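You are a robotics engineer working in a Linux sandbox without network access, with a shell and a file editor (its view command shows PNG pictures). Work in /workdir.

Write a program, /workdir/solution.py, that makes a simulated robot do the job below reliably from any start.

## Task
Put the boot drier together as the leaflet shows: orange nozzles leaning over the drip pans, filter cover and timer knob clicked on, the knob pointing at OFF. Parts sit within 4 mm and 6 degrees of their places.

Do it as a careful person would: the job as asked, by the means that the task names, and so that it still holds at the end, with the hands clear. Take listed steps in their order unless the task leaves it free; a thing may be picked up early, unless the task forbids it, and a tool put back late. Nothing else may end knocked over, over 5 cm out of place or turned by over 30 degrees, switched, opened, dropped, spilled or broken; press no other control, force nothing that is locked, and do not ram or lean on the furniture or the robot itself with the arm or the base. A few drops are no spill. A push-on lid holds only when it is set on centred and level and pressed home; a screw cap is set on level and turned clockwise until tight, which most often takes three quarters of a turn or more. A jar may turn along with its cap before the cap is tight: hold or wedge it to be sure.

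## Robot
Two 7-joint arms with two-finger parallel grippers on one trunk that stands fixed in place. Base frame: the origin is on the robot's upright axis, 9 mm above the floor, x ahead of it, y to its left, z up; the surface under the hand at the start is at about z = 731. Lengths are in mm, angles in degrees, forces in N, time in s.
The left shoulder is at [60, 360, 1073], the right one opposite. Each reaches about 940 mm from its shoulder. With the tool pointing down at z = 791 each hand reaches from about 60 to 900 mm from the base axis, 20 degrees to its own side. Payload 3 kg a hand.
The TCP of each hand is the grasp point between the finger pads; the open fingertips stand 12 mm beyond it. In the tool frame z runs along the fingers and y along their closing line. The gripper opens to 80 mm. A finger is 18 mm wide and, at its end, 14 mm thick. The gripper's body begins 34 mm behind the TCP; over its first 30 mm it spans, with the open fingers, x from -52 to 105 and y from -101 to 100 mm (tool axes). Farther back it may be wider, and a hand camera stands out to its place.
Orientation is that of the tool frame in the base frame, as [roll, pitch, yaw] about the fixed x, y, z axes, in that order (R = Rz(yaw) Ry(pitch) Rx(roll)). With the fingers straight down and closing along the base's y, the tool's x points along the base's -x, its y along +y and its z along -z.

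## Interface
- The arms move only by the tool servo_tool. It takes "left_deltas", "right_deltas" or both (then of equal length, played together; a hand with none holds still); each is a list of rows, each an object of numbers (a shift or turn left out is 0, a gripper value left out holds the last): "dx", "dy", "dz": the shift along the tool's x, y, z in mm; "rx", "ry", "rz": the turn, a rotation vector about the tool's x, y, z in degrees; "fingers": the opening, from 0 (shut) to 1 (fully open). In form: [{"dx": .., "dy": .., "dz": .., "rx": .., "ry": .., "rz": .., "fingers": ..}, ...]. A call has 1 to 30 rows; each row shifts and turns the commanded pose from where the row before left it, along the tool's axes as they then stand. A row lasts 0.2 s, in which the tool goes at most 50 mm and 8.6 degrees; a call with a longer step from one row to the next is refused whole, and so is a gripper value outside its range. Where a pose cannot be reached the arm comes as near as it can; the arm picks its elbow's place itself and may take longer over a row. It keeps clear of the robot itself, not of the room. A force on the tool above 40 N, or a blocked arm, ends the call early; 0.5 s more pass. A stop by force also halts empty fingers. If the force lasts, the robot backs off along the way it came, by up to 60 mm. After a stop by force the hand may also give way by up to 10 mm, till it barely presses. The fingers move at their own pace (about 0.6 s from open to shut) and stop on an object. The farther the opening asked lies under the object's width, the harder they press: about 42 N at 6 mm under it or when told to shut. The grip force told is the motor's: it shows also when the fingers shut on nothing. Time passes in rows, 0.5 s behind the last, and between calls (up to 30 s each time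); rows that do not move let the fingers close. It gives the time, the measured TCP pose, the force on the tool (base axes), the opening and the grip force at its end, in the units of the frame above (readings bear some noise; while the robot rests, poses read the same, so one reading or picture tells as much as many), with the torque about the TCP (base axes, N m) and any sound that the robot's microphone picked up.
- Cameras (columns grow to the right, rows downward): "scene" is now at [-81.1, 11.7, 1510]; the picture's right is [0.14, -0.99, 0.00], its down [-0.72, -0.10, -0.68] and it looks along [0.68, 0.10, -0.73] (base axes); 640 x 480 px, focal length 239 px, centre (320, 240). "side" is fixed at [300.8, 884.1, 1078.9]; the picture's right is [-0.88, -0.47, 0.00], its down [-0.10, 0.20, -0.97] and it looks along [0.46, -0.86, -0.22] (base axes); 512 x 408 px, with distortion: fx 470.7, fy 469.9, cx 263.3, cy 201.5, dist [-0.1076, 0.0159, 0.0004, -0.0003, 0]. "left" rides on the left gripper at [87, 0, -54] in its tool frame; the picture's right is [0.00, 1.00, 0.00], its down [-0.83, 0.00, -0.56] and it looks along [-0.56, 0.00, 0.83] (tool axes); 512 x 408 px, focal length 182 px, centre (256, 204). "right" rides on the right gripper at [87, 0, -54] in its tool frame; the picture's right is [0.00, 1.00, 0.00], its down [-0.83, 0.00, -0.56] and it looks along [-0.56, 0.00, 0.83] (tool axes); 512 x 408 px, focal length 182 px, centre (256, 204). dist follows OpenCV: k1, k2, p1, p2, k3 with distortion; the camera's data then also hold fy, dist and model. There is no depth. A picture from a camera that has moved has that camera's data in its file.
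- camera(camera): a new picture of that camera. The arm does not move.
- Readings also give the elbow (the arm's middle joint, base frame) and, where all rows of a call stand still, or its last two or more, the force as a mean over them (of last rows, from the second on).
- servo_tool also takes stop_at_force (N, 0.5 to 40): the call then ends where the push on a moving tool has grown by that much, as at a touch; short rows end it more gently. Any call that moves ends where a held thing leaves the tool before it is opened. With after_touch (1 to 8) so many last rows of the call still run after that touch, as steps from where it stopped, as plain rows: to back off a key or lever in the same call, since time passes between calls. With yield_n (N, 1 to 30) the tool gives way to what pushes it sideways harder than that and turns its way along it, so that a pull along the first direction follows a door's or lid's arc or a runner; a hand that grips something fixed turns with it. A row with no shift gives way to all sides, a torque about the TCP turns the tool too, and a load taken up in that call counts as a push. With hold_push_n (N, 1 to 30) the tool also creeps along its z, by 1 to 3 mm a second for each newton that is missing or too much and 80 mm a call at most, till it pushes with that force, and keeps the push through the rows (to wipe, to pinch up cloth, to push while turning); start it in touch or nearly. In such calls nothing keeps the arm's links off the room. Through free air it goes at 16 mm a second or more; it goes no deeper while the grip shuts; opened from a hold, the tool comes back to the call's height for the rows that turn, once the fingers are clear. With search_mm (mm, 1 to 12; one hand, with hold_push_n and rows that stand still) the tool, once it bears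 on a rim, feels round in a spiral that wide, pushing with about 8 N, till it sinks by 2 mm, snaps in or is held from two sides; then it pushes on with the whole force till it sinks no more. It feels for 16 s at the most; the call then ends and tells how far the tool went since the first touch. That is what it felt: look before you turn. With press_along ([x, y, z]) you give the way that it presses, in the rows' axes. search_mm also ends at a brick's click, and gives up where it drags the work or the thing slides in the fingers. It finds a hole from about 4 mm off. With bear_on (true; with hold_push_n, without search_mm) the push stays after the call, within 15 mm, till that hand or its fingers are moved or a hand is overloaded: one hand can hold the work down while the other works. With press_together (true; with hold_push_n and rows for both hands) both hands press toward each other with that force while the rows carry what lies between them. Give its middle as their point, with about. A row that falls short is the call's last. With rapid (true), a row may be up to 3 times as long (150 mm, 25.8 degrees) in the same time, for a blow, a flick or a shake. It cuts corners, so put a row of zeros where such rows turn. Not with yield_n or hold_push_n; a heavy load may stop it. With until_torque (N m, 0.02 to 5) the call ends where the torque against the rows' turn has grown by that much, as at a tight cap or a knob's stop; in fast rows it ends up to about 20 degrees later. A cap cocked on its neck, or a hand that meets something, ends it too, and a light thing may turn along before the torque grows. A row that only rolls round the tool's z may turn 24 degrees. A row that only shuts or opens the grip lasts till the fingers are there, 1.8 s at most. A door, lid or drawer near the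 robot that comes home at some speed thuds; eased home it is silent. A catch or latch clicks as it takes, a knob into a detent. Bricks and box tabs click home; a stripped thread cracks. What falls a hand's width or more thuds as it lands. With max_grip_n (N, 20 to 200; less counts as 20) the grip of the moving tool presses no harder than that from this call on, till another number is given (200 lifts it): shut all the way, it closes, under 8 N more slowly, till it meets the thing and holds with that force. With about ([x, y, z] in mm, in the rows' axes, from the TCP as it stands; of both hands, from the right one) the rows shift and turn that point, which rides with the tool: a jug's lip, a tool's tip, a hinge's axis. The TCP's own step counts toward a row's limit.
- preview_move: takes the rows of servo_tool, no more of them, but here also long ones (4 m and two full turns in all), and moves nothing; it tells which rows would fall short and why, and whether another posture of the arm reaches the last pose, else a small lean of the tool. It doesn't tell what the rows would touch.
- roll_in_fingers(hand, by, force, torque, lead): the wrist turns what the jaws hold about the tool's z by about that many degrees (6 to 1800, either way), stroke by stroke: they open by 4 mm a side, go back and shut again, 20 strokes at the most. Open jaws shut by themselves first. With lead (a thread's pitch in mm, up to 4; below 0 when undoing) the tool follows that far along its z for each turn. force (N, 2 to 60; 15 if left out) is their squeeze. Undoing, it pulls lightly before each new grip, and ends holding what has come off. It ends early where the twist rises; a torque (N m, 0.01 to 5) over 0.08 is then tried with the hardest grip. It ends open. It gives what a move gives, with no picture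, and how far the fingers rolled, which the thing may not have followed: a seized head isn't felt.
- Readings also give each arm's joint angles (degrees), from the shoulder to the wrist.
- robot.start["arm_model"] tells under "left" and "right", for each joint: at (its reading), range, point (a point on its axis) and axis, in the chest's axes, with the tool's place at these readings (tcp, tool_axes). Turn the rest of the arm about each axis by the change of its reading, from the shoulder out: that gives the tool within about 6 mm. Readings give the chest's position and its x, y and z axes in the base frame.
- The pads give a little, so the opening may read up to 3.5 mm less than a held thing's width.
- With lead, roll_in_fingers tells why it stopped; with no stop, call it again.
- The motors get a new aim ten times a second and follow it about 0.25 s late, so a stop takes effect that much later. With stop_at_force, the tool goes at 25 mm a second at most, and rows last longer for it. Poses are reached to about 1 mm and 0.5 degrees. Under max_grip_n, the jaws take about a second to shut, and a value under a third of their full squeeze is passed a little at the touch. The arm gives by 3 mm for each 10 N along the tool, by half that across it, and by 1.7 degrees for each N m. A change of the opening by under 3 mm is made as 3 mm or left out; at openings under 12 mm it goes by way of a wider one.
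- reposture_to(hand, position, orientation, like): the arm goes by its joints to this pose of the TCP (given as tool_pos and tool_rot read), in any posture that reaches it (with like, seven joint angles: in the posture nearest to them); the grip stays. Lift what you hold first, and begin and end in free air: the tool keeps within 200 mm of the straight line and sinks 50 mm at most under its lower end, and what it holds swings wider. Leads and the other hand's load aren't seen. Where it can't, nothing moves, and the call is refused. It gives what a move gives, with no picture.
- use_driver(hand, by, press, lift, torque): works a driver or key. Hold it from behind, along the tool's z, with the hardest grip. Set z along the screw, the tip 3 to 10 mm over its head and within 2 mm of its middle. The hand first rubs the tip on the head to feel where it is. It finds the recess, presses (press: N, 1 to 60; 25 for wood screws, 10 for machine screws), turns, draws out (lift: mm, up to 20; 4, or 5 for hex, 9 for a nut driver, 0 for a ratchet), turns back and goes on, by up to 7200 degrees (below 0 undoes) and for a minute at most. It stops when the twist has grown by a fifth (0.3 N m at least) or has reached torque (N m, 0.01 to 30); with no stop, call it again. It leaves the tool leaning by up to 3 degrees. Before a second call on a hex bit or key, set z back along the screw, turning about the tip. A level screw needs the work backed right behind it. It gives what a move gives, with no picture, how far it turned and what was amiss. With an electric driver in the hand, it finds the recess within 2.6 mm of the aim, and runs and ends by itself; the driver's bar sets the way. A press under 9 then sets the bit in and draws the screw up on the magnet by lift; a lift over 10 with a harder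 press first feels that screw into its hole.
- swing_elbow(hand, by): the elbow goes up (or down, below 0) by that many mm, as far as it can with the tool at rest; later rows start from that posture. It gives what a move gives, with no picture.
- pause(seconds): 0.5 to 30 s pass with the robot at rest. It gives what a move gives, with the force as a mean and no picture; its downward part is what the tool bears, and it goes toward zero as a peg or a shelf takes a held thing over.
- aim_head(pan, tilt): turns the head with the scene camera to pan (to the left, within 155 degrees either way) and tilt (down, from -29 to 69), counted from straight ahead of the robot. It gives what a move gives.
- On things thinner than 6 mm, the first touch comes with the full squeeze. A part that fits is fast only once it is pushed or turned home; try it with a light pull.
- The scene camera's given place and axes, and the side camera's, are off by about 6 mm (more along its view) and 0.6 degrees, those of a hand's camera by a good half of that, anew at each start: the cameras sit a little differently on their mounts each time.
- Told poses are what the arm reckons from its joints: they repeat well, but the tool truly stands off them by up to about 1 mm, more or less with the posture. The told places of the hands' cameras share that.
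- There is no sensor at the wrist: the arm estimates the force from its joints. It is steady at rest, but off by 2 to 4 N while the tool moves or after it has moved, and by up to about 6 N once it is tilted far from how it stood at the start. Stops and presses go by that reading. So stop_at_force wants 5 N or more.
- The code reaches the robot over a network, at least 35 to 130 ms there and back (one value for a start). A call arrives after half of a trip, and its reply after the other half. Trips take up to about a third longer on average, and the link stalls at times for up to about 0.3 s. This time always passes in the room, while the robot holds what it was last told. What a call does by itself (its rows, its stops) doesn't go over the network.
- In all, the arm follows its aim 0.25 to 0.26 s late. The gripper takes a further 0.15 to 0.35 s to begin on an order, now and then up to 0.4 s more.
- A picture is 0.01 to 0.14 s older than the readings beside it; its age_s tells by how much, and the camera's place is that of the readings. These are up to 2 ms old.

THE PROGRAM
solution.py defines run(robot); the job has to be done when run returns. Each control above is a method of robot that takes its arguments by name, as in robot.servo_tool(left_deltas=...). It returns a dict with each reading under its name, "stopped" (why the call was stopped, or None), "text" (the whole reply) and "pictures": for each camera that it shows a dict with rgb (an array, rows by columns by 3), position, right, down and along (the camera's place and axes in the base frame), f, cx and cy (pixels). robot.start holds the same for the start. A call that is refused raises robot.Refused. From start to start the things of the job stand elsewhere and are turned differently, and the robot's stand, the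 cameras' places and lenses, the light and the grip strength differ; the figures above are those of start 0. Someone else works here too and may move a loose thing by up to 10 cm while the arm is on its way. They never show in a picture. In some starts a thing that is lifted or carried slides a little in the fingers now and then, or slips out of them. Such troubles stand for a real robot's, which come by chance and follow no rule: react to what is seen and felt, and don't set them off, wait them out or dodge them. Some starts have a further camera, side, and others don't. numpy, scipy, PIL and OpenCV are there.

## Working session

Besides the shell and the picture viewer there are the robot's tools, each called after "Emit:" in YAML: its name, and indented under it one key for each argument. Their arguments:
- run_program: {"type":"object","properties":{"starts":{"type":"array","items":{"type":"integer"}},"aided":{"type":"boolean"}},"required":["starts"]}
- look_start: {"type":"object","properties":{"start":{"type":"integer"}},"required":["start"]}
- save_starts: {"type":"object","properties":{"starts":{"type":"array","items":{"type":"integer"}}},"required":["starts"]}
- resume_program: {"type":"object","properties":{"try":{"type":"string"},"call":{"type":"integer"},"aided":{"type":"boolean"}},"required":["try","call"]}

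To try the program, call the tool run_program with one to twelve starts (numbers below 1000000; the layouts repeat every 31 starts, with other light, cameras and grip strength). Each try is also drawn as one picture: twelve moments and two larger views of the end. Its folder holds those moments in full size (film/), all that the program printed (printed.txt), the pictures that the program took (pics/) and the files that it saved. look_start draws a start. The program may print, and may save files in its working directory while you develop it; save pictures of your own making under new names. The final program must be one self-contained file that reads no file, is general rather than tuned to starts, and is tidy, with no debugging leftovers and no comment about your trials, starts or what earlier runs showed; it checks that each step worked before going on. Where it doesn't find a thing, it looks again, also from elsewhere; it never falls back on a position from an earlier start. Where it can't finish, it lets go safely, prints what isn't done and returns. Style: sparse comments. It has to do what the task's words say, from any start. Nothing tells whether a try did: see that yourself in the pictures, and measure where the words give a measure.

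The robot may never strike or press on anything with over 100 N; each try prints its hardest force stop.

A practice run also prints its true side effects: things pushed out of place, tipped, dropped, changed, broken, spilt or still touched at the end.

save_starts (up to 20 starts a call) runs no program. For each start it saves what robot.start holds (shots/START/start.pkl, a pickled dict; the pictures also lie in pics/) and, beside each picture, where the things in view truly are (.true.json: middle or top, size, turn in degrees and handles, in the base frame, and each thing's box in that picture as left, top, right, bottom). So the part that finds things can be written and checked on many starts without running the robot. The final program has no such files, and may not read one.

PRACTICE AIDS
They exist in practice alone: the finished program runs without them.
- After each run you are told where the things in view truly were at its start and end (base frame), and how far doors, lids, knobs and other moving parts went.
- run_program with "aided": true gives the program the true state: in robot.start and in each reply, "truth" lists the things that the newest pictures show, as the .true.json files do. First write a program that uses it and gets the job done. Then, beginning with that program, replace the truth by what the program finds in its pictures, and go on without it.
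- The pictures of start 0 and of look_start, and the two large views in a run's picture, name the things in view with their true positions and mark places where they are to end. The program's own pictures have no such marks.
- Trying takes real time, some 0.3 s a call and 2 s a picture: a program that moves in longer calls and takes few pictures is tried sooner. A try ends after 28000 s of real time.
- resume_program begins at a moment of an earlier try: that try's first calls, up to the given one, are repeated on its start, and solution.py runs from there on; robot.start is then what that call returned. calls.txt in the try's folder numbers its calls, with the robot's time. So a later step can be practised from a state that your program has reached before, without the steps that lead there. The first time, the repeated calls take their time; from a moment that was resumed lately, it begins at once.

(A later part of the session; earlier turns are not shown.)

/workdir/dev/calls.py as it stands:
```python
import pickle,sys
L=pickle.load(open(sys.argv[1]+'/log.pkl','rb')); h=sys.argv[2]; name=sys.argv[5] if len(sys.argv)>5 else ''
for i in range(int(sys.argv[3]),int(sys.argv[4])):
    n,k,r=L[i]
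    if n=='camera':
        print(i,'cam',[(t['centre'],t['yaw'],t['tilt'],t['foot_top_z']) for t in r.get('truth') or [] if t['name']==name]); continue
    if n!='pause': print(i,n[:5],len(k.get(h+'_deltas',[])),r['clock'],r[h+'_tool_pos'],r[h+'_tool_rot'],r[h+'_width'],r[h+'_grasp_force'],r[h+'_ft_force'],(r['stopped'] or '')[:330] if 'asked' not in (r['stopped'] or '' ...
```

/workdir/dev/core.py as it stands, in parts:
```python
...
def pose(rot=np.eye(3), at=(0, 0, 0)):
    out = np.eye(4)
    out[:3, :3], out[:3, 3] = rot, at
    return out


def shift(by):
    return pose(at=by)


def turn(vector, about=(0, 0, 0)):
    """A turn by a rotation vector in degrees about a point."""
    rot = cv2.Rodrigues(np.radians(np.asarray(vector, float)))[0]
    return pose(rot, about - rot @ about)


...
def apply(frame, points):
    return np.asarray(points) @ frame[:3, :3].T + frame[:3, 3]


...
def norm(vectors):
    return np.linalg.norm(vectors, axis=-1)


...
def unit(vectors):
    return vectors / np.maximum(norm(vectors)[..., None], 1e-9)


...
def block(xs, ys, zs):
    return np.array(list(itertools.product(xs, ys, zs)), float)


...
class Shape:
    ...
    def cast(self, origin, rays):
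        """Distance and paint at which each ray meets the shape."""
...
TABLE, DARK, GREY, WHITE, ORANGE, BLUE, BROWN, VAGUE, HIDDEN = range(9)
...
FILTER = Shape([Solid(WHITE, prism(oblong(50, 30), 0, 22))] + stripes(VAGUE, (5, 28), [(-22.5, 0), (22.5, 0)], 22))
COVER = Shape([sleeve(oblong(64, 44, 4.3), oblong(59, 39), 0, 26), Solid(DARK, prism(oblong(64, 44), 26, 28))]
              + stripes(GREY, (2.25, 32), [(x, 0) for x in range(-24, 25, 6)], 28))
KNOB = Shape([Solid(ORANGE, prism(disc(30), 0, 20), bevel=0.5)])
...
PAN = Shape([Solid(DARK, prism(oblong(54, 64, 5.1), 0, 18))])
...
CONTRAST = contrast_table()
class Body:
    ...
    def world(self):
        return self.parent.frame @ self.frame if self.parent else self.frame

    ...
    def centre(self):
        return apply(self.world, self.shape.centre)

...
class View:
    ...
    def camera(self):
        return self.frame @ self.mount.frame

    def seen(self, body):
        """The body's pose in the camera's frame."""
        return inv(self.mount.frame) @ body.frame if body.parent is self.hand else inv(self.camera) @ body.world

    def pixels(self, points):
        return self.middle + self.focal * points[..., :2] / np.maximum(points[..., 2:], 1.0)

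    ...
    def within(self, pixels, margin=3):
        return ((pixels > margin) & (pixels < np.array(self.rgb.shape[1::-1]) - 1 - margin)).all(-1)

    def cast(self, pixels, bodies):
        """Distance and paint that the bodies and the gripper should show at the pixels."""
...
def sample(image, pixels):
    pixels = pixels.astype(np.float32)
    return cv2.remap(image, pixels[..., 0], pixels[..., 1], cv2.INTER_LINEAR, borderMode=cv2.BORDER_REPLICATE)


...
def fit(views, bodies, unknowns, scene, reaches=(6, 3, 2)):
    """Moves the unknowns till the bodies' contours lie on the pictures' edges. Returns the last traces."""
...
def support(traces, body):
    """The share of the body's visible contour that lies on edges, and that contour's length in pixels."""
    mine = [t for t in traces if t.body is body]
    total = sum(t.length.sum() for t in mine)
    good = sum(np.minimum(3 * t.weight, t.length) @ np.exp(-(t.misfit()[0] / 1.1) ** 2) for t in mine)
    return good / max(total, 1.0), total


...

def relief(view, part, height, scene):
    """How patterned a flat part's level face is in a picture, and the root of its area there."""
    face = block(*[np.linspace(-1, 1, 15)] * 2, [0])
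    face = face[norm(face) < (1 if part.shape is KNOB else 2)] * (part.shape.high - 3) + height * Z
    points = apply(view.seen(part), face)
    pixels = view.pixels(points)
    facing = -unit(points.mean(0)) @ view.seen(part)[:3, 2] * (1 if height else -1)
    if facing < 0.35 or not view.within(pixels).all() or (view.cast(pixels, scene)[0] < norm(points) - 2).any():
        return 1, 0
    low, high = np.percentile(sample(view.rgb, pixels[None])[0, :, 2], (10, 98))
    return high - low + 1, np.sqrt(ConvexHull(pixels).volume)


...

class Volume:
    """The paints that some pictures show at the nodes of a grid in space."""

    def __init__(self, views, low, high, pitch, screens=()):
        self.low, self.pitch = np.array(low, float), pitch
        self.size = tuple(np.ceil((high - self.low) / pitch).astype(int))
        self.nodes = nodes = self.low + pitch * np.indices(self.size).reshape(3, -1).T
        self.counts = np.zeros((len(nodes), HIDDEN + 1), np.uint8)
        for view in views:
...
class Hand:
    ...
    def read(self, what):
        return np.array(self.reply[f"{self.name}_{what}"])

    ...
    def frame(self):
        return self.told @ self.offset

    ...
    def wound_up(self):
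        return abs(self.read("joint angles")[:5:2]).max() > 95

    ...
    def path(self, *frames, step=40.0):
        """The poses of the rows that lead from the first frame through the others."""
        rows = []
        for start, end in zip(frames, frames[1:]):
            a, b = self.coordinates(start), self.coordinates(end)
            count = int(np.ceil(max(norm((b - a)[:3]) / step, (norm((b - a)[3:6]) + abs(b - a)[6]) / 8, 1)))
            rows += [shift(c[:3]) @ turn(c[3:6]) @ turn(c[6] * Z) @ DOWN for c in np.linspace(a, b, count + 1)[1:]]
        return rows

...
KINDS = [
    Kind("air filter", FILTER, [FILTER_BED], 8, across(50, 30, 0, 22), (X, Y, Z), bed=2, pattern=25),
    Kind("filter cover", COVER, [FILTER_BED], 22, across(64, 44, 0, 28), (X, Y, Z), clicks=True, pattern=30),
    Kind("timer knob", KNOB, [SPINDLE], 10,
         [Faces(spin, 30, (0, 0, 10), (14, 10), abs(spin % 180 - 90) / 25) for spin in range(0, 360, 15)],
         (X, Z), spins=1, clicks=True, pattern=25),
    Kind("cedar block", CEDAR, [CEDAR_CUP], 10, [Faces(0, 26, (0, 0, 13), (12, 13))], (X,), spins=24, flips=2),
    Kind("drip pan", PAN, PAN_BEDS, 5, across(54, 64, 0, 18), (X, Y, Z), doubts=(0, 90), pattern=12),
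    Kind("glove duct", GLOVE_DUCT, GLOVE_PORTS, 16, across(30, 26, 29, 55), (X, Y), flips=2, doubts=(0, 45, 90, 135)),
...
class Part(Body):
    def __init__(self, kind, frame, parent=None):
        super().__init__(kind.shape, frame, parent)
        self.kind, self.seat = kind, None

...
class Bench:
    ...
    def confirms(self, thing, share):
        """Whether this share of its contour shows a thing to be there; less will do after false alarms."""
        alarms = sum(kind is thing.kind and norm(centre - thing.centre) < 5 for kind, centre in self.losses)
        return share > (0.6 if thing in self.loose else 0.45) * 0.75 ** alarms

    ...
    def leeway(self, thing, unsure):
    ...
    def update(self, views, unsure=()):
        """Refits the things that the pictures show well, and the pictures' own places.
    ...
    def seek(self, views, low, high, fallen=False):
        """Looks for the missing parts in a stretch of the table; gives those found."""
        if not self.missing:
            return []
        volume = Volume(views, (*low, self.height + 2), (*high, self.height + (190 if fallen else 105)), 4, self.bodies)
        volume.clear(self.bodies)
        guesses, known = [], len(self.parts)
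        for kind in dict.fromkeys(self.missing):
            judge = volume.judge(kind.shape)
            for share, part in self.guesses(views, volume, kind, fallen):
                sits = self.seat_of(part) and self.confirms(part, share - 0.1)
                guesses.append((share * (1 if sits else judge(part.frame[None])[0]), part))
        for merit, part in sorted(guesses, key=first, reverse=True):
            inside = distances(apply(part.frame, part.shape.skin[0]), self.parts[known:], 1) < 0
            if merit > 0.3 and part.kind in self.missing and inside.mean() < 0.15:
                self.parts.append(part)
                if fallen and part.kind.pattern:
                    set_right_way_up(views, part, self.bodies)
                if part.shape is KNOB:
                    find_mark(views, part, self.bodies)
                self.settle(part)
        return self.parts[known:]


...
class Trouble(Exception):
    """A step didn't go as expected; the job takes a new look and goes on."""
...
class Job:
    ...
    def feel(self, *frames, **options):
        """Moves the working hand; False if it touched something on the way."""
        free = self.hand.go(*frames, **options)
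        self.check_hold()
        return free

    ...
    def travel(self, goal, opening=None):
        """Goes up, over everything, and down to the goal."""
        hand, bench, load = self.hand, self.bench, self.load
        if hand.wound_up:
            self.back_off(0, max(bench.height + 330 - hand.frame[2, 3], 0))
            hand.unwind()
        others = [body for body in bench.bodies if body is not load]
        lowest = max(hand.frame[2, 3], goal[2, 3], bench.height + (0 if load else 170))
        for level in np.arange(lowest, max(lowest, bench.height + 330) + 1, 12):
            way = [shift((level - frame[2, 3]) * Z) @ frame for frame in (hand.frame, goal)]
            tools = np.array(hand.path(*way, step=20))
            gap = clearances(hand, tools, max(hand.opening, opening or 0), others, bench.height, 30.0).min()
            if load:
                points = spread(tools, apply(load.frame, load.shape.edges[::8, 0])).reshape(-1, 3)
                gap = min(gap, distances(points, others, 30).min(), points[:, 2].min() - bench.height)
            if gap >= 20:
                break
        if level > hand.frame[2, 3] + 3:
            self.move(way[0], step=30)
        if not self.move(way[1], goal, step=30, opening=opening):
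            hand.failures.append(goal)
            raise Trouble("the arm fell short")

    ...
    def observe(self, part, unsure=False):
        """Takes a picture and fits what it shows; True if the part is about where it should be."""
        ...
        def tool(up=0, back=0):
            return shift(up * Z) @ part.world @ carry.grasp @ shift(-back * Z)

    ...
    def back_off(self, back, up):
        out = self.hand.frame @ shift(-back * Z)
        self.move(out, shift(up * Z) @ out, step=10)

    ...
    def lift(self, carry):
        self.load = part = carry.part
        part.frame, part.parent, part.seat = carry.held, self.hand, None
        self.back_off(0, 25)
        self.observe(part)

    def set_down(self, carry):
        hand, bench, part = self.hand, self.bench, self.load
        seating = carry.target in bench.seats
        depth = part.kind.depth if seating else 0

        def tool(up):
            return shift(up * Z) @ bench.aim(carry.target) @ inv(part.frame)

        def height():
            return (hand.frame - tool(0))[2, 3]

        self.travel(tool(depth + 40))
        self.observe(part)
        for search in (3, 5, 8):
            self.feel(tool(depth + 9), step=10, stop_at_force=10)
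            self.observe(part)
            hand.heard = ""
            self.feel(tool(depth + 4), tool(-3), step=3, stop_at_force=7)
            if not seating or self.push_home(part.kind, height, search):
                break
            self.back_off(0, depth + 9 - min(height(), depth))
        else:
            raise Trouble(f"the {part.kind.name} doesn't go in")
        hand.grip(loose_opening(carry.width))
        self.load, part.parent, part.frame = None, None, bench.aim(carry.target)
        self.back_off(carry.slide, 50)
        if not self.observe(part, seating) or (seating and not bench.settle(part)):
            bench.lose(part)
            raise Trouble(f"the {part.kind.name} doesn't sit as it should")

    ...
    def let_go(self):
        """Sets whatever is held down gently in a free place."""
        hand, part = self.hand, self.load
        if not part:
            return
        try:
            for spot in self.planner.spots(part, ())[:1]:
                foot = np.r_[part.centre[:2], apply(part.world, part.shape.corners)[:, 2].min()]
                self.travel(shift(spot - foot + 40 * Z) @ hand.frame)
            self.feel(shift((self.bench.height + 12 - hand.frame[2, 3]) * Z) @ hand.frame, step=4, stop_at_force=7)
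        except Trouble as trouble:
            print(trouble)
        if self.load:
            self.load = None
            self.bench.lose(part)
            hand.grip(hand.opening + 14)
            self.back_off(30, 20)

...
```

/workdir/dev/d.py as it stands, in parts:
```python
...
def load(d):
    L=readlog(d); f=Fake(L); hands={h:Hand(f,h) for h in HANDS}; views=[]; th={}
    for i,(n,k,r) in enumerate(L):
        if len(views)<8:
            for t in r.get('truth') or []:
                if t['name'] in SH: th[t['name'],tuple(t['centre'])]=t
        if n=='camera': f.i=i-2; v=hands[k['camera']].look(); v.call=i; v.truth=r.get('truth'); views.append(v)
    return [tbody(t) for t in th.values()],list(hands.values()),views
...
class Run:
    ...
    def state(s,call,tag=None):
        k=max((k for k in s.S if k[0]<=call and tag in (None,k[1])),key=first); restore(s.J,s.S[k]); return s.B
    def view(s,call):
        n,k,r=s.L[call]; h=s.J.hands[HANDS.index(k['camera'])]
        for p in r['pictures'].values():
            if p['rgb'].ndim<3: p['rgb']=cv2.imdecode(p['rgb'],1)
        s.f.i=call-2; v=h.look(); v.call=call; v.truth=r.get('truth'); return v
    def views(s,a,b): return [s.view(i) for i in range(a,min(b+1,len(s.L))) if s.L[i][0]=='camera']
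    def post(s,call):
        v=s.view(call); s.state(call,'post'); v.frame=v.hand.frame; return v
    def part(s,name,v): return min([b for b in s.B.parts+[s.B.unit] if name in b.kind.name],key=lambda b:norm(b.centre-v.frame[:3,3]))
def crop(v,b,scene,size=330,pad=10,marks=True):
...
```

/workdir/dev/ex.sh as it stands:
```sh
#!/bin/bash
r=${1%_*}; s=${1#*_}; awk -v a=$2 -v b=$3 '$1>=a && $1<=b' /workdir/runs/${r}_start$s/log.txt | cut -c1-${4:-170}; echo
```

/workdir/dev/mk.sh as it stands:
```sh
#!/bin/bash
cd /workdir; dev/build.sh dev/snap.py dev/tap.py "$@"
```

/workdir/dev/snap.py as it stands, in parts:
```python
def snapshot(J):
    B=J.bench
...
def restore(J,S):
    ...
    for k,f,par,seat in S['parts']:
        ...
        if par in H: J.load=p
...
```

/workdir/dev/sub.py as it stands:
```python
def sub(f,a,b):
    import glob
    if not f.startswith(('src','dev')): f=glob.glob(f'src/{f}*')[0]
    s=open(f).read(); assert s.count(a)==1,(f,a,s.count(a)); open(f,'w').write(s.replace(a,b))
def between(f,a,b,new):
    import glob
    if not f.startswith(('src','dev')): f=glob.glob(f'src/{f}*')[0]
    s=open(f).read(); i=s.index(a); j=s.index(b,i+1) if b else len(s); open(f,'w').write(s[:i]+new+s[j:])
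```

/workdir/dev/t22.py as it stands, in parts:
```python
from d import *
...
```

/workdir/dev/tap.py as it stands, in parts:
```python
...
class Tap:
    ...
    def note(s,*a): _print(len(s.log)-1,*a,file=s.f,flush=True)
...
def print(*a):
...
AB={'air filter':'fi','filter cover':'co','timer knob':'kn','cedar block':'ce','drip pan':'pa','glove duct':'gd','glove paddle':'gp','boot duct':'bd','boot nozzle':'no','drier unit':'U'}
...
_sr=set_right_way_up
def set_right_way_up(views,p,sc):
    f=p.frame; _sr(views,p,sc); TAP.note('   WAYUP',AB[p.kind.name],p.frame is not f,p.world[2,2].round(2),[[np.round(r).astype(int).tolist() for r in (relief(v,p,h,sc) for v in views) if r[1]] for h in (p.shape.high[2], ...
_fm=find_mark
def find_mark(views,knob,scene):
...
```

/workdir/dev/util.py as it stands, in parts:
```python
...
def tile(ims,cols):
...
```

```bash
cd /workdir && export OMP_NUM_THREADS=1; for s in 2 4 9; do grep -h "WAYUP" runs/014_start$s/log.txt | tr -d ' ' | cut -c1-120 | awk '{k=$0; sub(/^[0-9]+/,"",k); k=substr(k,1,14) substr(k,length(k)-4)} k!=p{print} {p=k}'; echo; done; dev/ex.sh 014_2 155 300 | grep -v "see\|WAYUP"; grep -h "force\|blocked" runs/014_start2/log.txt | cut -c1-150; dev/ex.sh 014_9 28 243 | grep -v "see\|WAYUP"
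```

```text
61WAYUPcoFalse0.01[[[65,18]],[[18,27]]][90]
96WAYUPcoTrue1.0[[[56,35],[55,32],[75,23],[53,32]],[]][180]
131WAYUPpaFalse-0.0[[[37,31]],[[27,32]]][90]
154WAYUPpaFalse1.0[[[42,38],[50,37],[41,29],[75,29]],[]][0]
193WAYUPcoTrue1.0[[[61,35],[54,32],[65,23],[55,32]],[]][180]
292WAYUPfiFalse1.0[[[25,19],[42,32],[41,21]],[]][3]
292WAYUPcoTrue1.0[[[54,35],[61,32],[52,24],[73,23]],[]][171]
391WAYUPcoTrue1.0[[[75,35],[72,33],[54,21],[70,25]],[]][180]
510WAYUPcoFalse0.0[[[70,25],[73,25]],[]][90]
632WAYUPpaFalse1.0[[[47,38],[48,36],[53,26],[42,31]],[]][0]

62WAYUPcoFalse-0.0[[[94,24]],[[19,26]]][90]
96WAYUPcoTrue1.0[[[48,33],[60,31],[65,22],[41,31]],[]][180]
132WAYUPpaTrue0.01[[[21,29]],[[18,30]]][90]
167WAYUPpaTrue1.0[[[10,34],[12,36],[18,25],[15,34]],[]][180]
206WAYUPcoTrue1.0[[[65,32],[60,34],[80,17],[62,39]],[]][]
309WAYUPcoTrue1.0[[[48,33],[57,31],[47,22],[48,27]],[]][180]
309WAYUPfiFalse1.0[[[41,18],[63,14]],[]][0]
325WAYUPcoTrue1.0[[[46,33],[50,31],[48,22],[58,27]],[]][180]
695WAYUPcoTrue1.0[[[49,34],[52,30],[46,22],[50,32]],[]][160]

47WAYUPcoFalse1.0[[[128,30],[109,36],[107,32],[103,21]],[]][0]
104WAYUPpaTrue-0.0[[[46,30]],[[16,26]]][90]
161WAYUPpaTrue1.0[[[20,35],[16,37],[20,26],[18,25]],[]][180]
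174WAYUPfiTrue1.0[[[39,23],[19,22],[82,19],[65,15]],[]][0]
227WAYUPfiFalse-0.0[[[35,11]],[]][]
241WAYUPfiTrue0.0[[[77,14],[82,14]],[[52,17]]][]

159    grip 49.4 35.4 [ 3.2 -0.6  2.5]
166    SLID? 0.60 -> 0.66 [-1.  -0.1  0.9] [ 0.  -0.  -0.1]
170    push 0.2 -> 0.2 True [2.7 1.1 3.4]
174    settle fi 0.8 0.1 True
174 CARRY filter cover left cost 20 w 44 56.0 at [ 440. -141.  754.] lean 15 15 seat [ 1.4  0.  19.3]
178 PRINT the filter cover isn't where it was
193    FOUND [('co', [440.0, -141.0, 754.0], [-0.0, 0.0, 1.0], (2, 180))] missing [] 1.5s
193    FOUND [] missing [] 0.0s
193 CARRY filter cover left cost 20 w 44 56.0 at [ 440. -141.  754.] lean 15 15 seat [ 1.4  0.  19.3]
200 PRINT the filter cover isn't where it was
215    FOUND [('co', [440.0, -141.0, 754.0], [-0.0, 0.0, 1.0], (2, 180))] missing [] 1.6s
215    FOUND [] missing [] 0.0s
215 CARRY filter cover left cost 20 w 44 56.0 at [ 440. -141.  754.] lean 15 15 seat [ 1.4  0.  19.3]
221 PRINT the filter cover isn't where it was
236    FOUND [('co', [440.0, -141.0, 754.0], [-0.0, 0.0, 1.0], (2, 180))] missing [] 1.5s
236    FOUND [] missing [] 0.0s
236 CARRY filter cover left cost 20 w 44 56.0 at [ 440. -141.  754.] lean 15 15 seat [ 1.4  0.  19.3]
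244    grip 43.8 35.3 [ 2.8 -0.7  2.1]
247    SLID? 0.16 -> 0.20 [0. 0. 0.] [0. 0. 0.]
251    SLID? 0.15 -> 0.19 [0. 0. 0.] [0. 0. 0.]
254    SLID? 0.15 -> 0.19 [0. 0. 0.] [0. 0. 0.]
256    push 25.4 -> 22.7 False [ 2.6 -4.3  6.2]
261    SLID? 0.15 -> 0.19 [0. 0. 0.] [0. 0. 0.]
263    !  3 (left hand): it sank and bears again, or is held from two sides; the comm [1.4, -0.3, 0.1]
265    push 23.0 -> 22.4 False [-5.1  3.3 26.9]
270    SLID? 0.14 -> 0.20 [-11.    0.1  -7.7] [ 0.1 24.4  0.1]
272    push 35.8 -> 34.3 False [2.2 0.3 8.8]
274 PRINT the filter cover doesn't go in
292    settle fi 1.5 0.4 True
292    FOUND [('fi', [623.0, 201.0, 804.0], [0.01, -0.0, 1.0], (4, 3)), ('co', [460.0, 126.0, 754.0], [-0.0, 0.0, 1.0], (7, 171))] missing [] 1.8s
292    FOUND [] missing [] 0.0s
292 CARRY filter cover left cost 17 w 64 76.0 at [460. 126. 754.] lean 0 0 seat [ 0.  0. 22.]
295 PRINT the filter cover isn't where it was

376    !  10 (left hand): the force on the tool passed its limit at 112 N (the readin
495    !  10 (left hand): the force on the tool passed its limit at 44 N (the reading
601    !  8 (right hand): the force on the tool passed its limit at 40 N (the reading
28    mark 0.24 165.0 yaw 23.5 [20.0]
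28 FLIP air filter
28 T Stuck('no way to bring a air filter to its place')
28 FLIP filter cover
28 CARRY filter cover left cost 62 w 64 76.0 at [556.  22. 754.] lean 0 0 [520. 380. 754.] [-0. -0. 22.]
33 T Trouble("the filter cover isn't where it was")
47    FOUND [('co', [562.0, -31.0, 753.0], [0.0, -0.0, 1.0], (3, 0))] missing [] 1.6s
47    FOUND [] missing [] 0.0s
47 FLIP timer knob
47 T Stuck('no way to bring a air filter to its place')
47 FLIP drip pan
47 CARRY drip pan right cost 69 w 54 66.0 at [ 390. -104.  749.] lean 0 0 [ 580. -320.  749.] [-0. -0. 18.]
55    grip 53.0 29.2 [-0.8  1.6 -2.3]
58    SLID? 0.67 -> 0.88 [-0.6 -0.1  0.3] [-0.4  1.1  0.3]
70 CARRY drip pan right cost 47 w 54 66.0 at [ 580. -320.  749.] lean 30 60 [ 580. -320.  772.] [-0.  -6.7 20.6]
76    grip 53.4 29.1 [-0.5  0.5 -2. ]
79    SLID? 0.76 -> 0.89 [ 0.6  0.2 -2. ] [0.  0.  0.1]
104    FOUND [('pa', [581.0, -320.0, 772.0], [0.0, 1.0, -0.0], (2, 90))] missing [] 0.9s
104    FOUND [] missing [] 0.0s
104 CARRY drip pan right cost 63 w 54 66.0 at [ 581. -320.  772.] lean 0 0 [ 580. -320.  772.] [ -0. -23.   9.]
112    grip 53.8 29.1 [ 0.5  0.7 -2.4]
127 CARRY drip pan right cost 47 w 54 66.0 at [ 580. -320.  772.] lean 60 30 [ 480. -260.  749.] [ 0.   6.7 -2.6]
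133    grip 53.4 28.8 [ 0.5  1.  -1.2]
161    FOUND [('pa', [479.0, -260.0, 748.0], [-0.0, 0.01, 1.0], (3, 180))] missing ['fi'] 1.3s
161    FOUND [] missing ['fi'] 0.8s
174    FOUND [('fi', [472.0, -23.0, 750.0], [-0.0, 0.0, 1.0], (3, 0))] missing [] 0.9s
174    FOUND [] missing [] 0.0s
174 CARRY air filter left cost 24 w 50 62.0 at [472. -23. 750.] lean 0 0 seat [-0. -0. 19.]
181    grip 49.5 28.7 [1.1 0.3 0.1]
186    ! thud and): the held thing left the tool; the commanded pose is now the measured 
187 PRINT the air filter left the fingers
200    FOUND [] missing ['fi'] 0.9s
227    FOUND [('fi', [611.0, 332.0, 755.0], [-0.0, -1.0, -0.0], (381, 0))] missing [] 5.2s
227    FOUND [] missing [] 0.0s
241    FOUND [('fi', [612.0, 332.0, 754.0], [0.0, 1.0, 0.0], (382, 0))] missing [] 0.9s
241    FOUND [] missing [] 0.0s
241 PRINT Gave up: no way to bring a air filter to its place. Not in place: air filter, filter cover, timer knob, cedar block, drip pan, drip pan, glove duct, glove duct,
```

```bash
cd /workdir && export OMP_NUM_THREADS=1; dev/ex.sh 014_2 362 378; python dev/calls.py runs/014_start2 left 368 378 "filter cover" | cut -c1-200;  dev/ex.sh 014_2 484 496;  dev/ex.sh 014_2 590 603; python - <<'E'
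import sys; sys.path.insert(0,'dev')
from d import *
ims=[]
for run,items in (('014_2',[(96,COVER),(131,PAN)]),('014_4',[(132,PAN),(167,PAN)]),('014_9',[(47,COVER),(174,FILTER),(241,FILTER)])):
    R=Run(run)
    for c,sh in items:
        R.state(c,'found'); V=R.views(c-14,c)[-4:]; p=[p for p in R.B.parts if p.shape is sh][-1]
        ims+=[crop(v,p,R.B.bodies,160,4,marks=False) for v in V]
R.state(174,'found'); p=[p for p in R.B.parts if p.shape is FILTER][-1]; ims+=[crop(v,p,R.B.bodies,160,40,marks=False) for v in R.views(187,200)]
cv2.imwrite('pics/k.png',(255*(tile(ims,8)/255)**0.7).astype(np.uint8))
E
```

```text
362    see [ 0.4  0.1 -1.9] U55 bd65 fi0 co62 ('held', [-0.1, -0.1, 0.0], [0.1, 0.0, -0.1])
362    SLID? 0.62 -> 0.68 [ 0.8 -0.1 22.9] [ 0.4 12.1 -0.6]
364    !  3 (left hand): it sank and bears again, or is held from two sides; the comm [-8.4, 0.5, -5.5]
366    push 11.6 -> 3.8 False [-3.7  5.2 27.7]
371    see [-1.1 -0.1 -1. ] U54 bd74 co43 ('held', [0.0, 0.0, 0.0], [0.0, 0.0, 0.0])
371    SLID? 0.43 -> 0.63 [-1.1  0.   1.9] [-0.4 -0.3  0.8]
373    push 11.1 -> 10.8 False [ 0.7 -1.5  6.8]
374 PRINT the filter cover doesn't go in
376    !  10 (left hand): the force on the tool passed its limit at 112 N (the readin
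376 PRINT the arm was stopped on its way

368 servo 2 788.3 [655.3, 206.5, 854.2] [174.4, 50.3, -2.2] 63.9 34.7 [0.9, -2.0, -2.4] 
369 servo 1 789.2 [661.5, 205.1, 853.7] [179.3, 50.2, 4.3] 63.9 35.0 [1.1, -0.4, -0.2] 
371 cam [([655.0, 204.0, 851.0], -85.0, 126, [824.0, 878.0])]
372 servo 13 796.5 [664.9, 205.7, 833.5] [-179.0, 50.3, 6.3] 63.9 35.0 [2.7, -1.3, -0.5] touch
373 servo 3 813.7 [666.1, 208.6, 833.2] [-179.5, 50.2, 5.9] 63.9 35.4 [0.7, -1.5, 6.8] 
374 servo 4 815.2 [666.1, 208.2, 849.6] [-178.9, 50.3, 6.3] 63.9 35.4 [2.4, -1.2, -3.1] 
375 servo 2 816.4 [665.8, 209.6, 897.9] [-178.9, 50.3, 6.3] 63.9 35.5 [2.2, -1.8, -0.8] 
376 servo 10 819.1 [505.5, 122.8, 846.6] [-179.0, 49.8, 6.4] 63.9 35.4 [6.5, -2.1, -1.4] stopped in row 10 (left hand): the force on the tool passed its limit at 112 N (the readings are from after the
377 servo 1 820.3 [504.7, 123.2, 847.8] [-178.9, 50.3, 6.4] 77.8 0.0 [3.5, -1.4, 0.7] 
488    see [-0.3  0.2 -2. ] U94 bd84 fi73 co47 ('held', [0.6, 0.2, 0.0], [-0.0, -0.0, 0.1])
488    SLID? 0.48 -> 0.56 [-16.4   0.   10.6] [ 0.1 -0.2 -0.1]
491    push 1.9 -> 0.0 False [-4.6  2.2 28.6]
493 PRINT the filter cover doesn't go in
495    !  10 (left hand): the force on the tool passed its limit at 44 N (the reading
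495 PRINT the arm was stopped on its way

590    grip 25.1 34.9 [-1.2  1.2  1.6]
593    see [-1.   0.3 -0.6] gp91 no85 ce94 ('held', [-0.2, 0.0, -0.0], [-0.0, 0.0, 0.0])
597    see [ 0.1  0.5 -1.3] U92 gp94 bd86 kn64 ce95 co80 ('held', [-0.0, -0.0, -0.0], [-0.0, 0.0, 0.0])
600    see [ 0.2  0.2 -1.3] U86 gp86 bd78 kn75 ce72 co83 ('held', [-0.3, -0.0, -0.0], [-0.0, 0.0, 0.0])
601    !  8 (right hand): the force on the tool passed its limit at 40 N (the reading
602    !  3 (right hand): it sank and bears again, or is held from two sides; the com [-0.4, -0.5, 0.0]
```

View /workdir/pics/k.png

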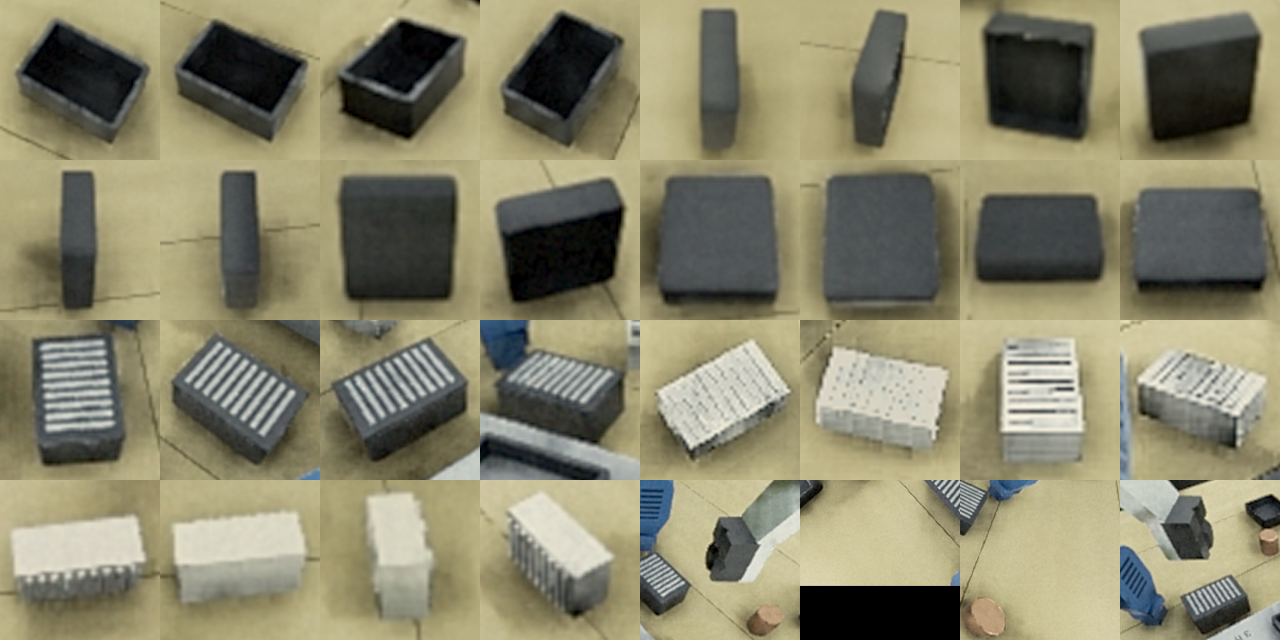

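```bash
cd /workdir && export OMP_NUM_THREADS=1; python dev/calls.py runs/014_start9 left 180 188 "air filter" | cut -c1-120; python dev/t22.py runs/014_start9; python dev/calls.py runs/014_start2 right 598 604 "glove duct" | cut -c1-330; cat > dev/t26.py <<'E'
from d import *
def rel(view,part,scene,fr):
    face = block(*[np.linspace(-1, 1, 15)] * 2, [0])
    face = face[norm(face) < (1 if part.shape is KNOB else 2)] * part.shape.high*fr + part.shape.high * Z
    points = apply(view.seen(part), face); pixels = view.pixels(points)
    facing = -unit(points.mean(0)) @ view.seen(part)[:3, 2]
    if facing < 0.35 or not view.within(pixels).all() or (view.cast(pixels, scene)[0] < norm(points) - 2).any(): return None
    r,g,b=sample(cv2.GaussianBlur(view.rgb,(3,3),.5), pixels[None])[0].T
    lo,hi=np.percentile(255*(1-b/(r+10)) if part.shape is KNOB else g,(3,75))
    return int(100*(hi-lo)/(hi+15))
for run,items in (('014_2',[(61,COVER),(96,COVER),(131,PAN),(154,PAN),(292,FILTER),(510,COVER)]),('014_4',[(62,COVER),(96,COVER),(132,PAN),(167,PAN),(309,FILTER),(96,FILTER),(96,KNOB),(132,KNOB)]),('014_9',[(47,COVER),(104,PAN),(161,PAN),(174,FILTER),(241,FILTER),(104,KNOB)]),('013_11',[(153,PAN),(153,KNOB)])):
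    R=Run(run)
    for c,sh in items:
        R.state(c,'found'); V=R.views(c-14,c)[-4:]; R.B.update(V); p=[p for p in R.B.parts if p.shape is sh][-1]; f=p.frame; o=[]
        for fr in (.65,.8):
            for p.frame in (f,f@turn(180*X,sh.centre)): o.append([x for x in (rel(v,p,R.B.bodies,fr) for v in V) if x is not None])
        print(p.kind.name[-6:],run,c,[t['tilt'] for t in V[-1].truth or [] if t['name']==p.kind.name and norm(t['centre']-p.centre)<20],*o[:2],'|',*o[2:])
E
python dev/t26.py | sort
```

```text
180 servo 7 336.4 [472.0, -23.3, 759.8] [179.6, 0.1, 119.4] 62.0 0.1 [0.9, 0.4, 0.0] 
181 servo 1 338.1 [471.9, -23.3, 759.9] [179.6, 0.1, 119.4] 49.5 28.7 [1.1, 0.3, 0.1] 
182 servo 4 339.4 [472.2, -23.3, 785.1] [179.6, 0.1, 119.4] 49.5 28.9 [0.7, 0.1, -0.9] 
184 cam []
185 servo 30 347.3 [472.6, -22.7, 1071.5] [179.6, 0.1, 119.4] 49.5 29.0 [0.8, 0.6, -1.2] 
186 repos 0 350.8 [559.9, 330.4, 1102.5] [-180.0, -0.1, 179.9] 39.4 0.1 [0.4, 1.2, 0.9] stopped (left hand): the held th
187 servo 19 355.2 [664.1, 30.9, 863.3] [179.7, 0.0, -174.2] 0.0 20.2 [0.7, 0.5, 0.6] 
49 left [ 421.  601. 1074.] [-83. -28.  45. 138.  22.  64. -51.] [ 61. 315. -34.   0.] [ 105.   254.9 1379.1]
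54 right [ 390. -105.  760.] [  42.   22.   -3.  150.    7.    8. -177.] [  33.  373. -171.    0.] [ 206.9 -233.1 1335.9]
93 right [ 558. -320.  921.] [ 76.  31. -74. 127.  35.  60. -20.] [ 52. 265.   4.  10.] [ 181.9 -203.9 1333. ]
102 right [ 535. -245.  921.] [102.  37. -84. 138.  41.  43.  48.] [ 34. 321.  89.  10.] [ 100.  -150.1 1320.1]
105 right [ 535. -244. 1070.] [ 117.   40. -109.  130.   32.   64.   50.] [ 56. 278.  83.  10.] [  46.1 -160.1 1331.2]
165 right [435.  14. 920.] [ 68.  10. -24. 131.   6.  40.  85.] [ 40. 274.  90.   0.] [ 139.2 -249.9 1370. ]
177 left [471. -24. 808.] [-78. -52. 120. 119.  63.  50. -55.] [ 33. 241. -16.   0.] [  70.1   76.  1234.1]
236 left [613. 470. 920.] [-72.  31.  59. 120.  -9.  50. -99.] [  46.  217. -123.   20.] [ 189.   529.  1321.1]
598 servo 4 1256.9 [672.9, 174.5, 834.1] [-180.0, 15.0, -175.5] 25.1 34.6 [-0.2, 0.5, 0.7] 
600 cam [([858.0, 126.0, 770.0], 73.0, 0, [743.0, 798.0]), ([431.0, -17.0, 770.0], 153.0, 0, [743.0, 798.0])]
601 servo 8 1260.3 [674.1, 175.0, 819.6] [-180.0, 15.0, -175.5] 25.1 35.3 [-2.3, 0.8, 1.7] stopped in row 8 (right hand): the force on the tool passed its limit at 40 N (the readings are from after the stop); the commanded pose is now the measured one
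602 servo 3 1266.1 [673.9, 174.9, 819.7] [180.0, 15.2, -175.2] 25.1 34.5 [-2.0, 0.2, 1.4] stopped in row 3 (right hand): it sank and bears again, or is held from two sides; the commanded pose is now the measured one
603 servo 8 1268.3 [674.3, 175.3, 819.6] [-180.0, 15.3, -175.2] 25.1 35.4 [-7.5, -5.3, 14.5] 
 cover 014_2 510 [90] [53, 42] [] | [44, 49] []
 cover 014_2 61 [90] [43] [15] | [44] [16]
 cover 014_2 96 [180] [39, 18, 26, 21] [] | [42, 25, 41, 29] []
 cover 014_4 62 [90] [60] [16] | [51] [18]
 cover 014_4 96 [180] [26, 23, 15, 20] [] | [30, 27, 21, 23] []
 cover 014_9 47 [0] [45, 57, 55, 28] [] | [56, 48, 44, 43] []
filter 014_2 292 [] [9, 20, 16] [] | [10, 19, 16] []
filter 014_4 309 [0] [17, 32] [] | [23, 31] []
filter 014_4 96 [0] [] [] | [] []
filter 014_9 174 [] [13, 12, 48, 23] [] | [15, 13, 44, 24] []
filter 014_9 241 [] [22, 31] [31] | [23, 41] [33]
ip pan 013_11 153 [0] [] [65, 71, 68, 56] | [] [71, 70, 68, 57]
ip pan 014_2 131 [90] [37] [40] | [37] [42]
ip pan 014_2 154 [0] [56, 65, 50, 70] [] | [67, 66, 49, 68] []
ip pan 014_4 132 [90] [15] [27] | [17] [33]
ip pan 014_4 167 [180] [5, 8, 6, 13] [] | [7, 10, 7, 17] []
ip pan 014_9 104 [90] [34] [18] | [36] [23]
ip pan 014_9 161 [] [11] [4, 3] | [7] [5, 3]
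r knob 013_11 153 [0] [55, 33] [] | [57, 32] []
r knob 014_4 132 [0] [] [] | [] []
r knob 014_4 96 [0] [45, 50, 31, 57] [] | [44, 47, 34, 58] []
r knob 014_9 104 [0] [61, 37, 49] [] | [58, 40, 49] []
```

```bash
cd /workdir && export OMP_NUM_THREADS=1; cat > dev/t26.py <<'E'
from d import *
ims=[]
for run,items in (('014_2',[(61,COVER),(131,PAN),(154,PAN)]),('014_4',[(132,PAN),(167,PAN)]),('014_9',[(104,PAN),(174,FILTER),(241,FILTER)])):
    R=Run(run)
    for c,sh in items:
        R.state(c,'found'); V=R.views(c-14,c)[-4:]; R.B.update(V); p=[p for p in R.B.parts if p.shape is sh][-1]; f=p.frame; o=[]
        for j,p.frame in enumerate((f,f@turn(180*X,sh.centre))):
            for v in V:
                face = block(*[np.linspace(-1.15, 1.15, 150)] * 2, [1])*sh.high; pts=apply(v.seen(p),face); fc=-unit(pts.mean(0)) @ v.seen(p)[:3, 2]
                if fc>.3:
                    im=(255*(sample(v.rgb,v.pixels(pts).reshape(150,150,2)).clip(0,255)/255)**.5).astype(np.uint8)[...,::-1].copy(); cv2.putText(im,'%d %d %.1f'%(c,j,fc),(3,12),0,.45,(0,0,255)); ims.append(im)
cv2.imwrite('pics/k.png',tile(ims,8))
E
python dev/t26.py
```

```text
(no output)
```

View /workdir/pics/k.png

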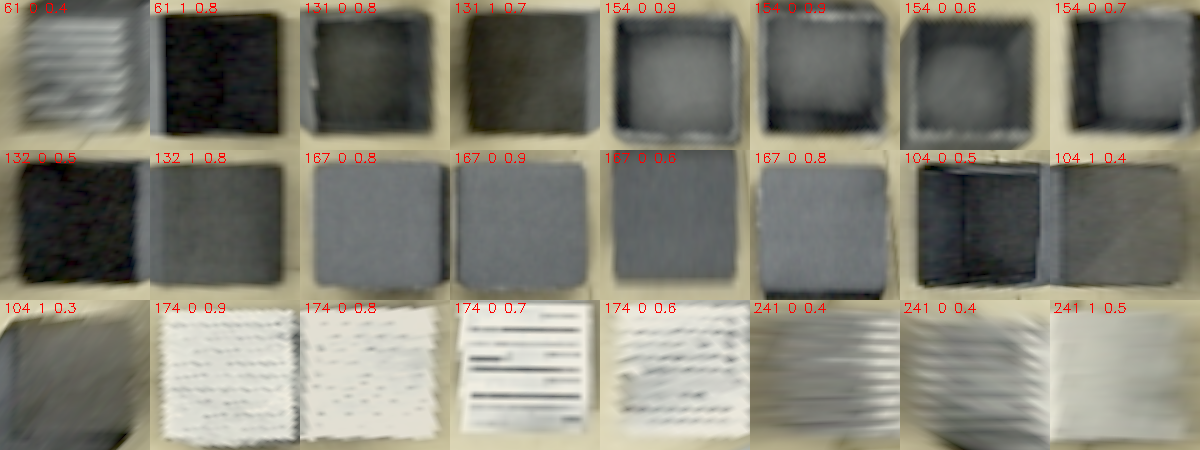

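```bash
cd /workdir && export OMP_NUM_THREADS=1; PYTHONPATH=dev python - <<'E'
from sub import *
between('35','def relief(','class Volume:','''def relief(view, part, scene):
    """How patterned a flat part's top looks in a picture, and how much that picture counts."""
    face = block(*[np.linspace(-0.72, 0.72, 15)] * 2, [1])
    face = face[norm(face[:, :2]) < (0.75 if part.shape is KNOB else 2)]
    points = apply(view.seen(part), face * part.shape.high)
    pixels = view.pixels(points)
    facing = -unit(points.mean(0)) @ view.seen(part)[:3, 2]
    if facing < 0.35 or not view.within(pixels).all() or (view.cast(pixels, scene)[0] < norm(points) - 2).any():
        return 1, 0
    red, green, blue = sample(view.rgb, pixels[None])[0].T
    level = 255 * blue / (red + 10) if part.shape is KNOB else green
    low, high = np.percentile(level - face @ np.linalg.lstsq(face, level, rcond=None)[0], (3, 97))
    return high - low + 1, np.sqrt(ConvexHull(pixels).volume) * max(part.world[2, 2], 0.2)


def set_right_way_up(views, part, scene):
    """Turns a part's frame over once the pictures show its patterned top where its plain underside should be."""
    frames = {1: part.frame, -1: part.frame @ turn(180 * X, part.shape.centre)}
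    for view, sign in itertools.product(views, frames):
        part.frame = frames[sign]
        pattern, weight = relief(view, part, scene)
        part.right_way_up += sign * weight * np.clip(np.log(pattern / part.kind.pattern), -1, 1)
    part.frame, part.right_way_up = frames[-1 if part.right_way_up < 0 else 1], abs(part.right_way_up)


def read_marks(views, part, scene):
    """Settles what a part's outline leaves open."""
    if part.kind.pattern and not part.parent:
        set_right_way_up(views, part, scene)
    if part.shape is KNOB:
        find_mark(views, part, scene)


''')
sub('45','self.kind, self.seat = kind, None','self.kind, self.seat, self.right_way_up = kind, None, 0')
sub('50','''                if fallen and part.kind.pattern:
                    set_right_way_up(views, part, self.bodies)
                if part.shape is KNOB:
                    find_mark(views, part, self.bodies)
''','''                part.right_way_up = 5 * part.world[2, 2] if fallen else np.inf
                read_marks(views, part, self.bodies)
''')
sub('70','''        if part.shape is KNOB:
            find_mark([view], part, bench.bodies)
''','''        if shares.get(part, 1) > 0.45:
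            read_marks([view], part, bench.bodies)
''')
sub('40','''            count = int(np.ceil(max(norm((b - a)[:3]) / step, (norm((b - a)[3:6]) + abs(b - a)[6]) / 8, 1)))''','''            by = b - a
            count = int(np.ceil(max(norm(by[:3]) / step, -by[2] / 10, (norm(by[3:6]) + abs(by[6])) / 8, 1)))''')
sub('40','"""The poses of the rows that lead from the first frame through the others."""','"""The poses of the rows that lead from the first frame through the others, slowly where they go down."""')
sub('40','return abs(self.read("joint angles")[:5:2]).max() > 95','return (abs(self.read("joint angles")[:5:2]) > (115, 115, 95)).any()')
sub('70','        if hand.wound_up:\n','        if hand.wound_up and not load:\n')
sub('70','''        self.back_off(0, 25)
        self.observe(part)
''','''        self.back_off(0, 25)
        self.check_load()

    def check_load(self):
        if not self.observe(self.load):
            raise Trouble(f"the {self.load.kind.name} hangs askew")
''')
sub('70','''        self.travel(tool(depth + 40))
        self.observe(part)
''','''        self.travel(tool(depth + 40))
        self.check_load()
''')
sub('70','''stop_at_force=10)
            self.observe(part)
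''','''stop_at_force=10)
            self.check_load()
''')
sub('70','''                foot = np.r_[part.centre[:2], apply(part.world, part.shape.corners)[:, 2].min()]
                self.travel(shift(spot - foot + 40 * Z) @ hand.frame)
            self.feel(shift((self.bench.height + 12 - hand.frame[2, 3]) * Z) @ hand.frame, step=4, stop_at_force=7)
''','''                self.travel(pose(hand.frame[:3, :3], spot + (40 + 2 * part.shape.radius) * Z))
            self.feel(shift((self.bench.height + 12 - hand.frame[2, 3]) * Z) @ hand.frame, step=4, stop_at_force=7)
''')
sub('50','''        alarms = sum(kind is thing.kind and norm(centre - thing.centre) < 5 for kind, centre in self.losses)
''','''        alarms = sum(1 if norm(at - thing.centre) < 5 else 0.2 for kind, at in self.losses if kind is thing.kind)
''')
sub('45','bed=2, pattern=25','bed=2, pattern=14'); sub('45','clicks=True, pattern=30','clicks=True, pattern=28'); sub('45','clicks=True, pattern=25','clicks=True, pattern=38'); sub('45','pattern=12','pattern=15')
between('dev/tap.py','    f=p.frame; _sr(','_fm=find_mark','''    f=p.frame; e=p.right_way_up; _sr(views,p,sc); e<np.inf and TAP.note('   WAYUP',AB[p.kind.name],p.frame is not f,p.world[2,2].round(2),round(e),round(p.right_way_up),[t['tilt'] for t in TAP.truth or [] if t['name']==p.kind.name and norm(t['centre']-p.centre)<20])
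''')
E
dev/mk.sh; cat > dev/t26.py <<'E'
from d import *
import collections
for run,items in (('014_2',[(61,COVER),(96,COVER),(131,PAN),(154,PAN),(292,FILTER),(510,COVER)]),('014_4',[(62,COVER),(96,COVER),(132,PAN),(167,PAN),(309,FILTER),(96,KNOB)]),('014_9',[(47,COVER),(104,PAN),(161,PAN),(174,FILTER),(241,FILTER),(104,KNOB)]),('013_11',[(153,PAN),(153,KNOB)])):
    R=Run(run)
    for c,sh in items:
        R.state(c,'found'); V=R.views(c-14,c)[-4:]; S=R.B.update(V); p=[p for p in R.B.parts if p.shape is sh][-1]; f=p.frame; o=[]
        for p.frame in (f,f@turn(180*X,sh.centre)): o.append([int(x[0]) for x in (relief(v,p,R.B.bodies) for v in V) if x[1]])
        print(p.kind.name[-6:],run,c,[t['tilt'] for t in V[-1].truth or [] if t['name']==p.kind.name and norm(t['centre']-p.centre)<20],*o,'%.2f'%S.get(p,0))
D=collections.defaultdict(list); W={}
for run in ('013_0','013_10','013_11','013_7','013_12','014_2','014_4','014_9'):
    R=Run(run)
    for c in [k[0] for k in R.S if k[1]=='post' and k[0]<260]:
        v=R.post(c)
        for p in R.B.parts:
            if p.shape is FILTER and not p.seat and norm(p.centre-v.camera[:3,3])<330:
                for w in ((-.35,-.2,1),(-.45,-.3,1),(-.5,-.4,1)):
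                    CONTRAST[WHITE,TABLE]=1.3*unit(np.array(w)); f=p.frame; s,l=support(fit([v],[p],[R.B.leeway(p,False)],R.B.bodies,(3,2,1.5)),p); p.frame=f
                    if l>40: W.setdefault(w,[]).append(s)
            if p.kind.pattern and not p.parent and p.upright and norm(p.centre-v.frame[:3,3])<90:
                x=relief(v,p,R.B.bodies); t=[t['tilt'] for t in v.truth or [] if t['name']==p.kind.name and norm(t['centre']-p.centre)<20]
                D[p.kind.name,bool(t and t[0]>90)].append(int(x[0]))
print(dict(D)); print({w:np.percentile(s,(0,5,25,50)) for w,s in W.items()})
E
python dev/t26.py | sort
```

```text
 cover 014_2 510 [90] [61, 47] [] 0.93
 cover 014_2 61 [90] [50] [5] 0.88
 cover 014_2 96 [180] [12, 8, 10, 9] [] 0.26
 cover 014_4 62 [90] [95] [6] 0.94
 cover 014_4 96 [180] [11, 9, 10, 10] [] 0.32
 cover 014_9 47 [0] [104, 116, 108, 72] [] 0.93
filter 014_2 292 [] [27, 37, 41] [] 0.87
filter 014_4 309 [0] [32, 84] [] 0.76
filter 014_9 174 [] [46, 42, 146, 85] [] 0.76
filter 014_9 241 [] [44, 54] [23] 0.81
ip pan 013_11 153 [0] [] [44, 38, 30, 26] 0.90
ip pan 014_2 131 [90] [16] [8] 0.92
ip pan 014_2 154 [0] [43, 32, 29, 36] [] 0.79
ip pan 014_4 132 [90] [6] [11] 0.95
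ip pan 014_4 167 [180] [6, 6, 6, 11] [] 0.78
ip pan 014_9 104 [90] [14] [12] 0.95
ip pan 014_9 161 [] [17] [11, 9] 0.14
r knob 013_11 153 [0] [100, 58] [] 0.85
r knob 014_4 96 [0] [81, 96, 38, 128] [] 0.70
r knob 014_9 104 [0] [118, 62, 97] [] 0.77
{('air filter', False): [149, 71, 51, 79, 122, 126, 134, 169, 105, 139, 114, 95, 133, 127, 96], ('filter cover', False): [146, 124, 97, 105, 128, 131, 104, 98, 110, 110, 14, 12, 10, 10, 12, 87], ('timer knob', False): [139, 134, 107, 95, 95, 101], ('drip pan', False): [33, 38, 45, 37, 1, 1, 1, 43, 34, 40, 38, 32, 38, 41, 35], ('drip pan', True): [1], ('filter cover', True): [22, 20, 23, 23]}
{(-0.35, -0.2, 1): array([0.41, 0.52, 0.73, 0.82]), (-0.45, -0.3, 1): array([0.53, 0.67, 0.75, 0.83]), (-0.5, -0.4, 1): array([0.53, 0.67, 0.76, 0.81])}
```

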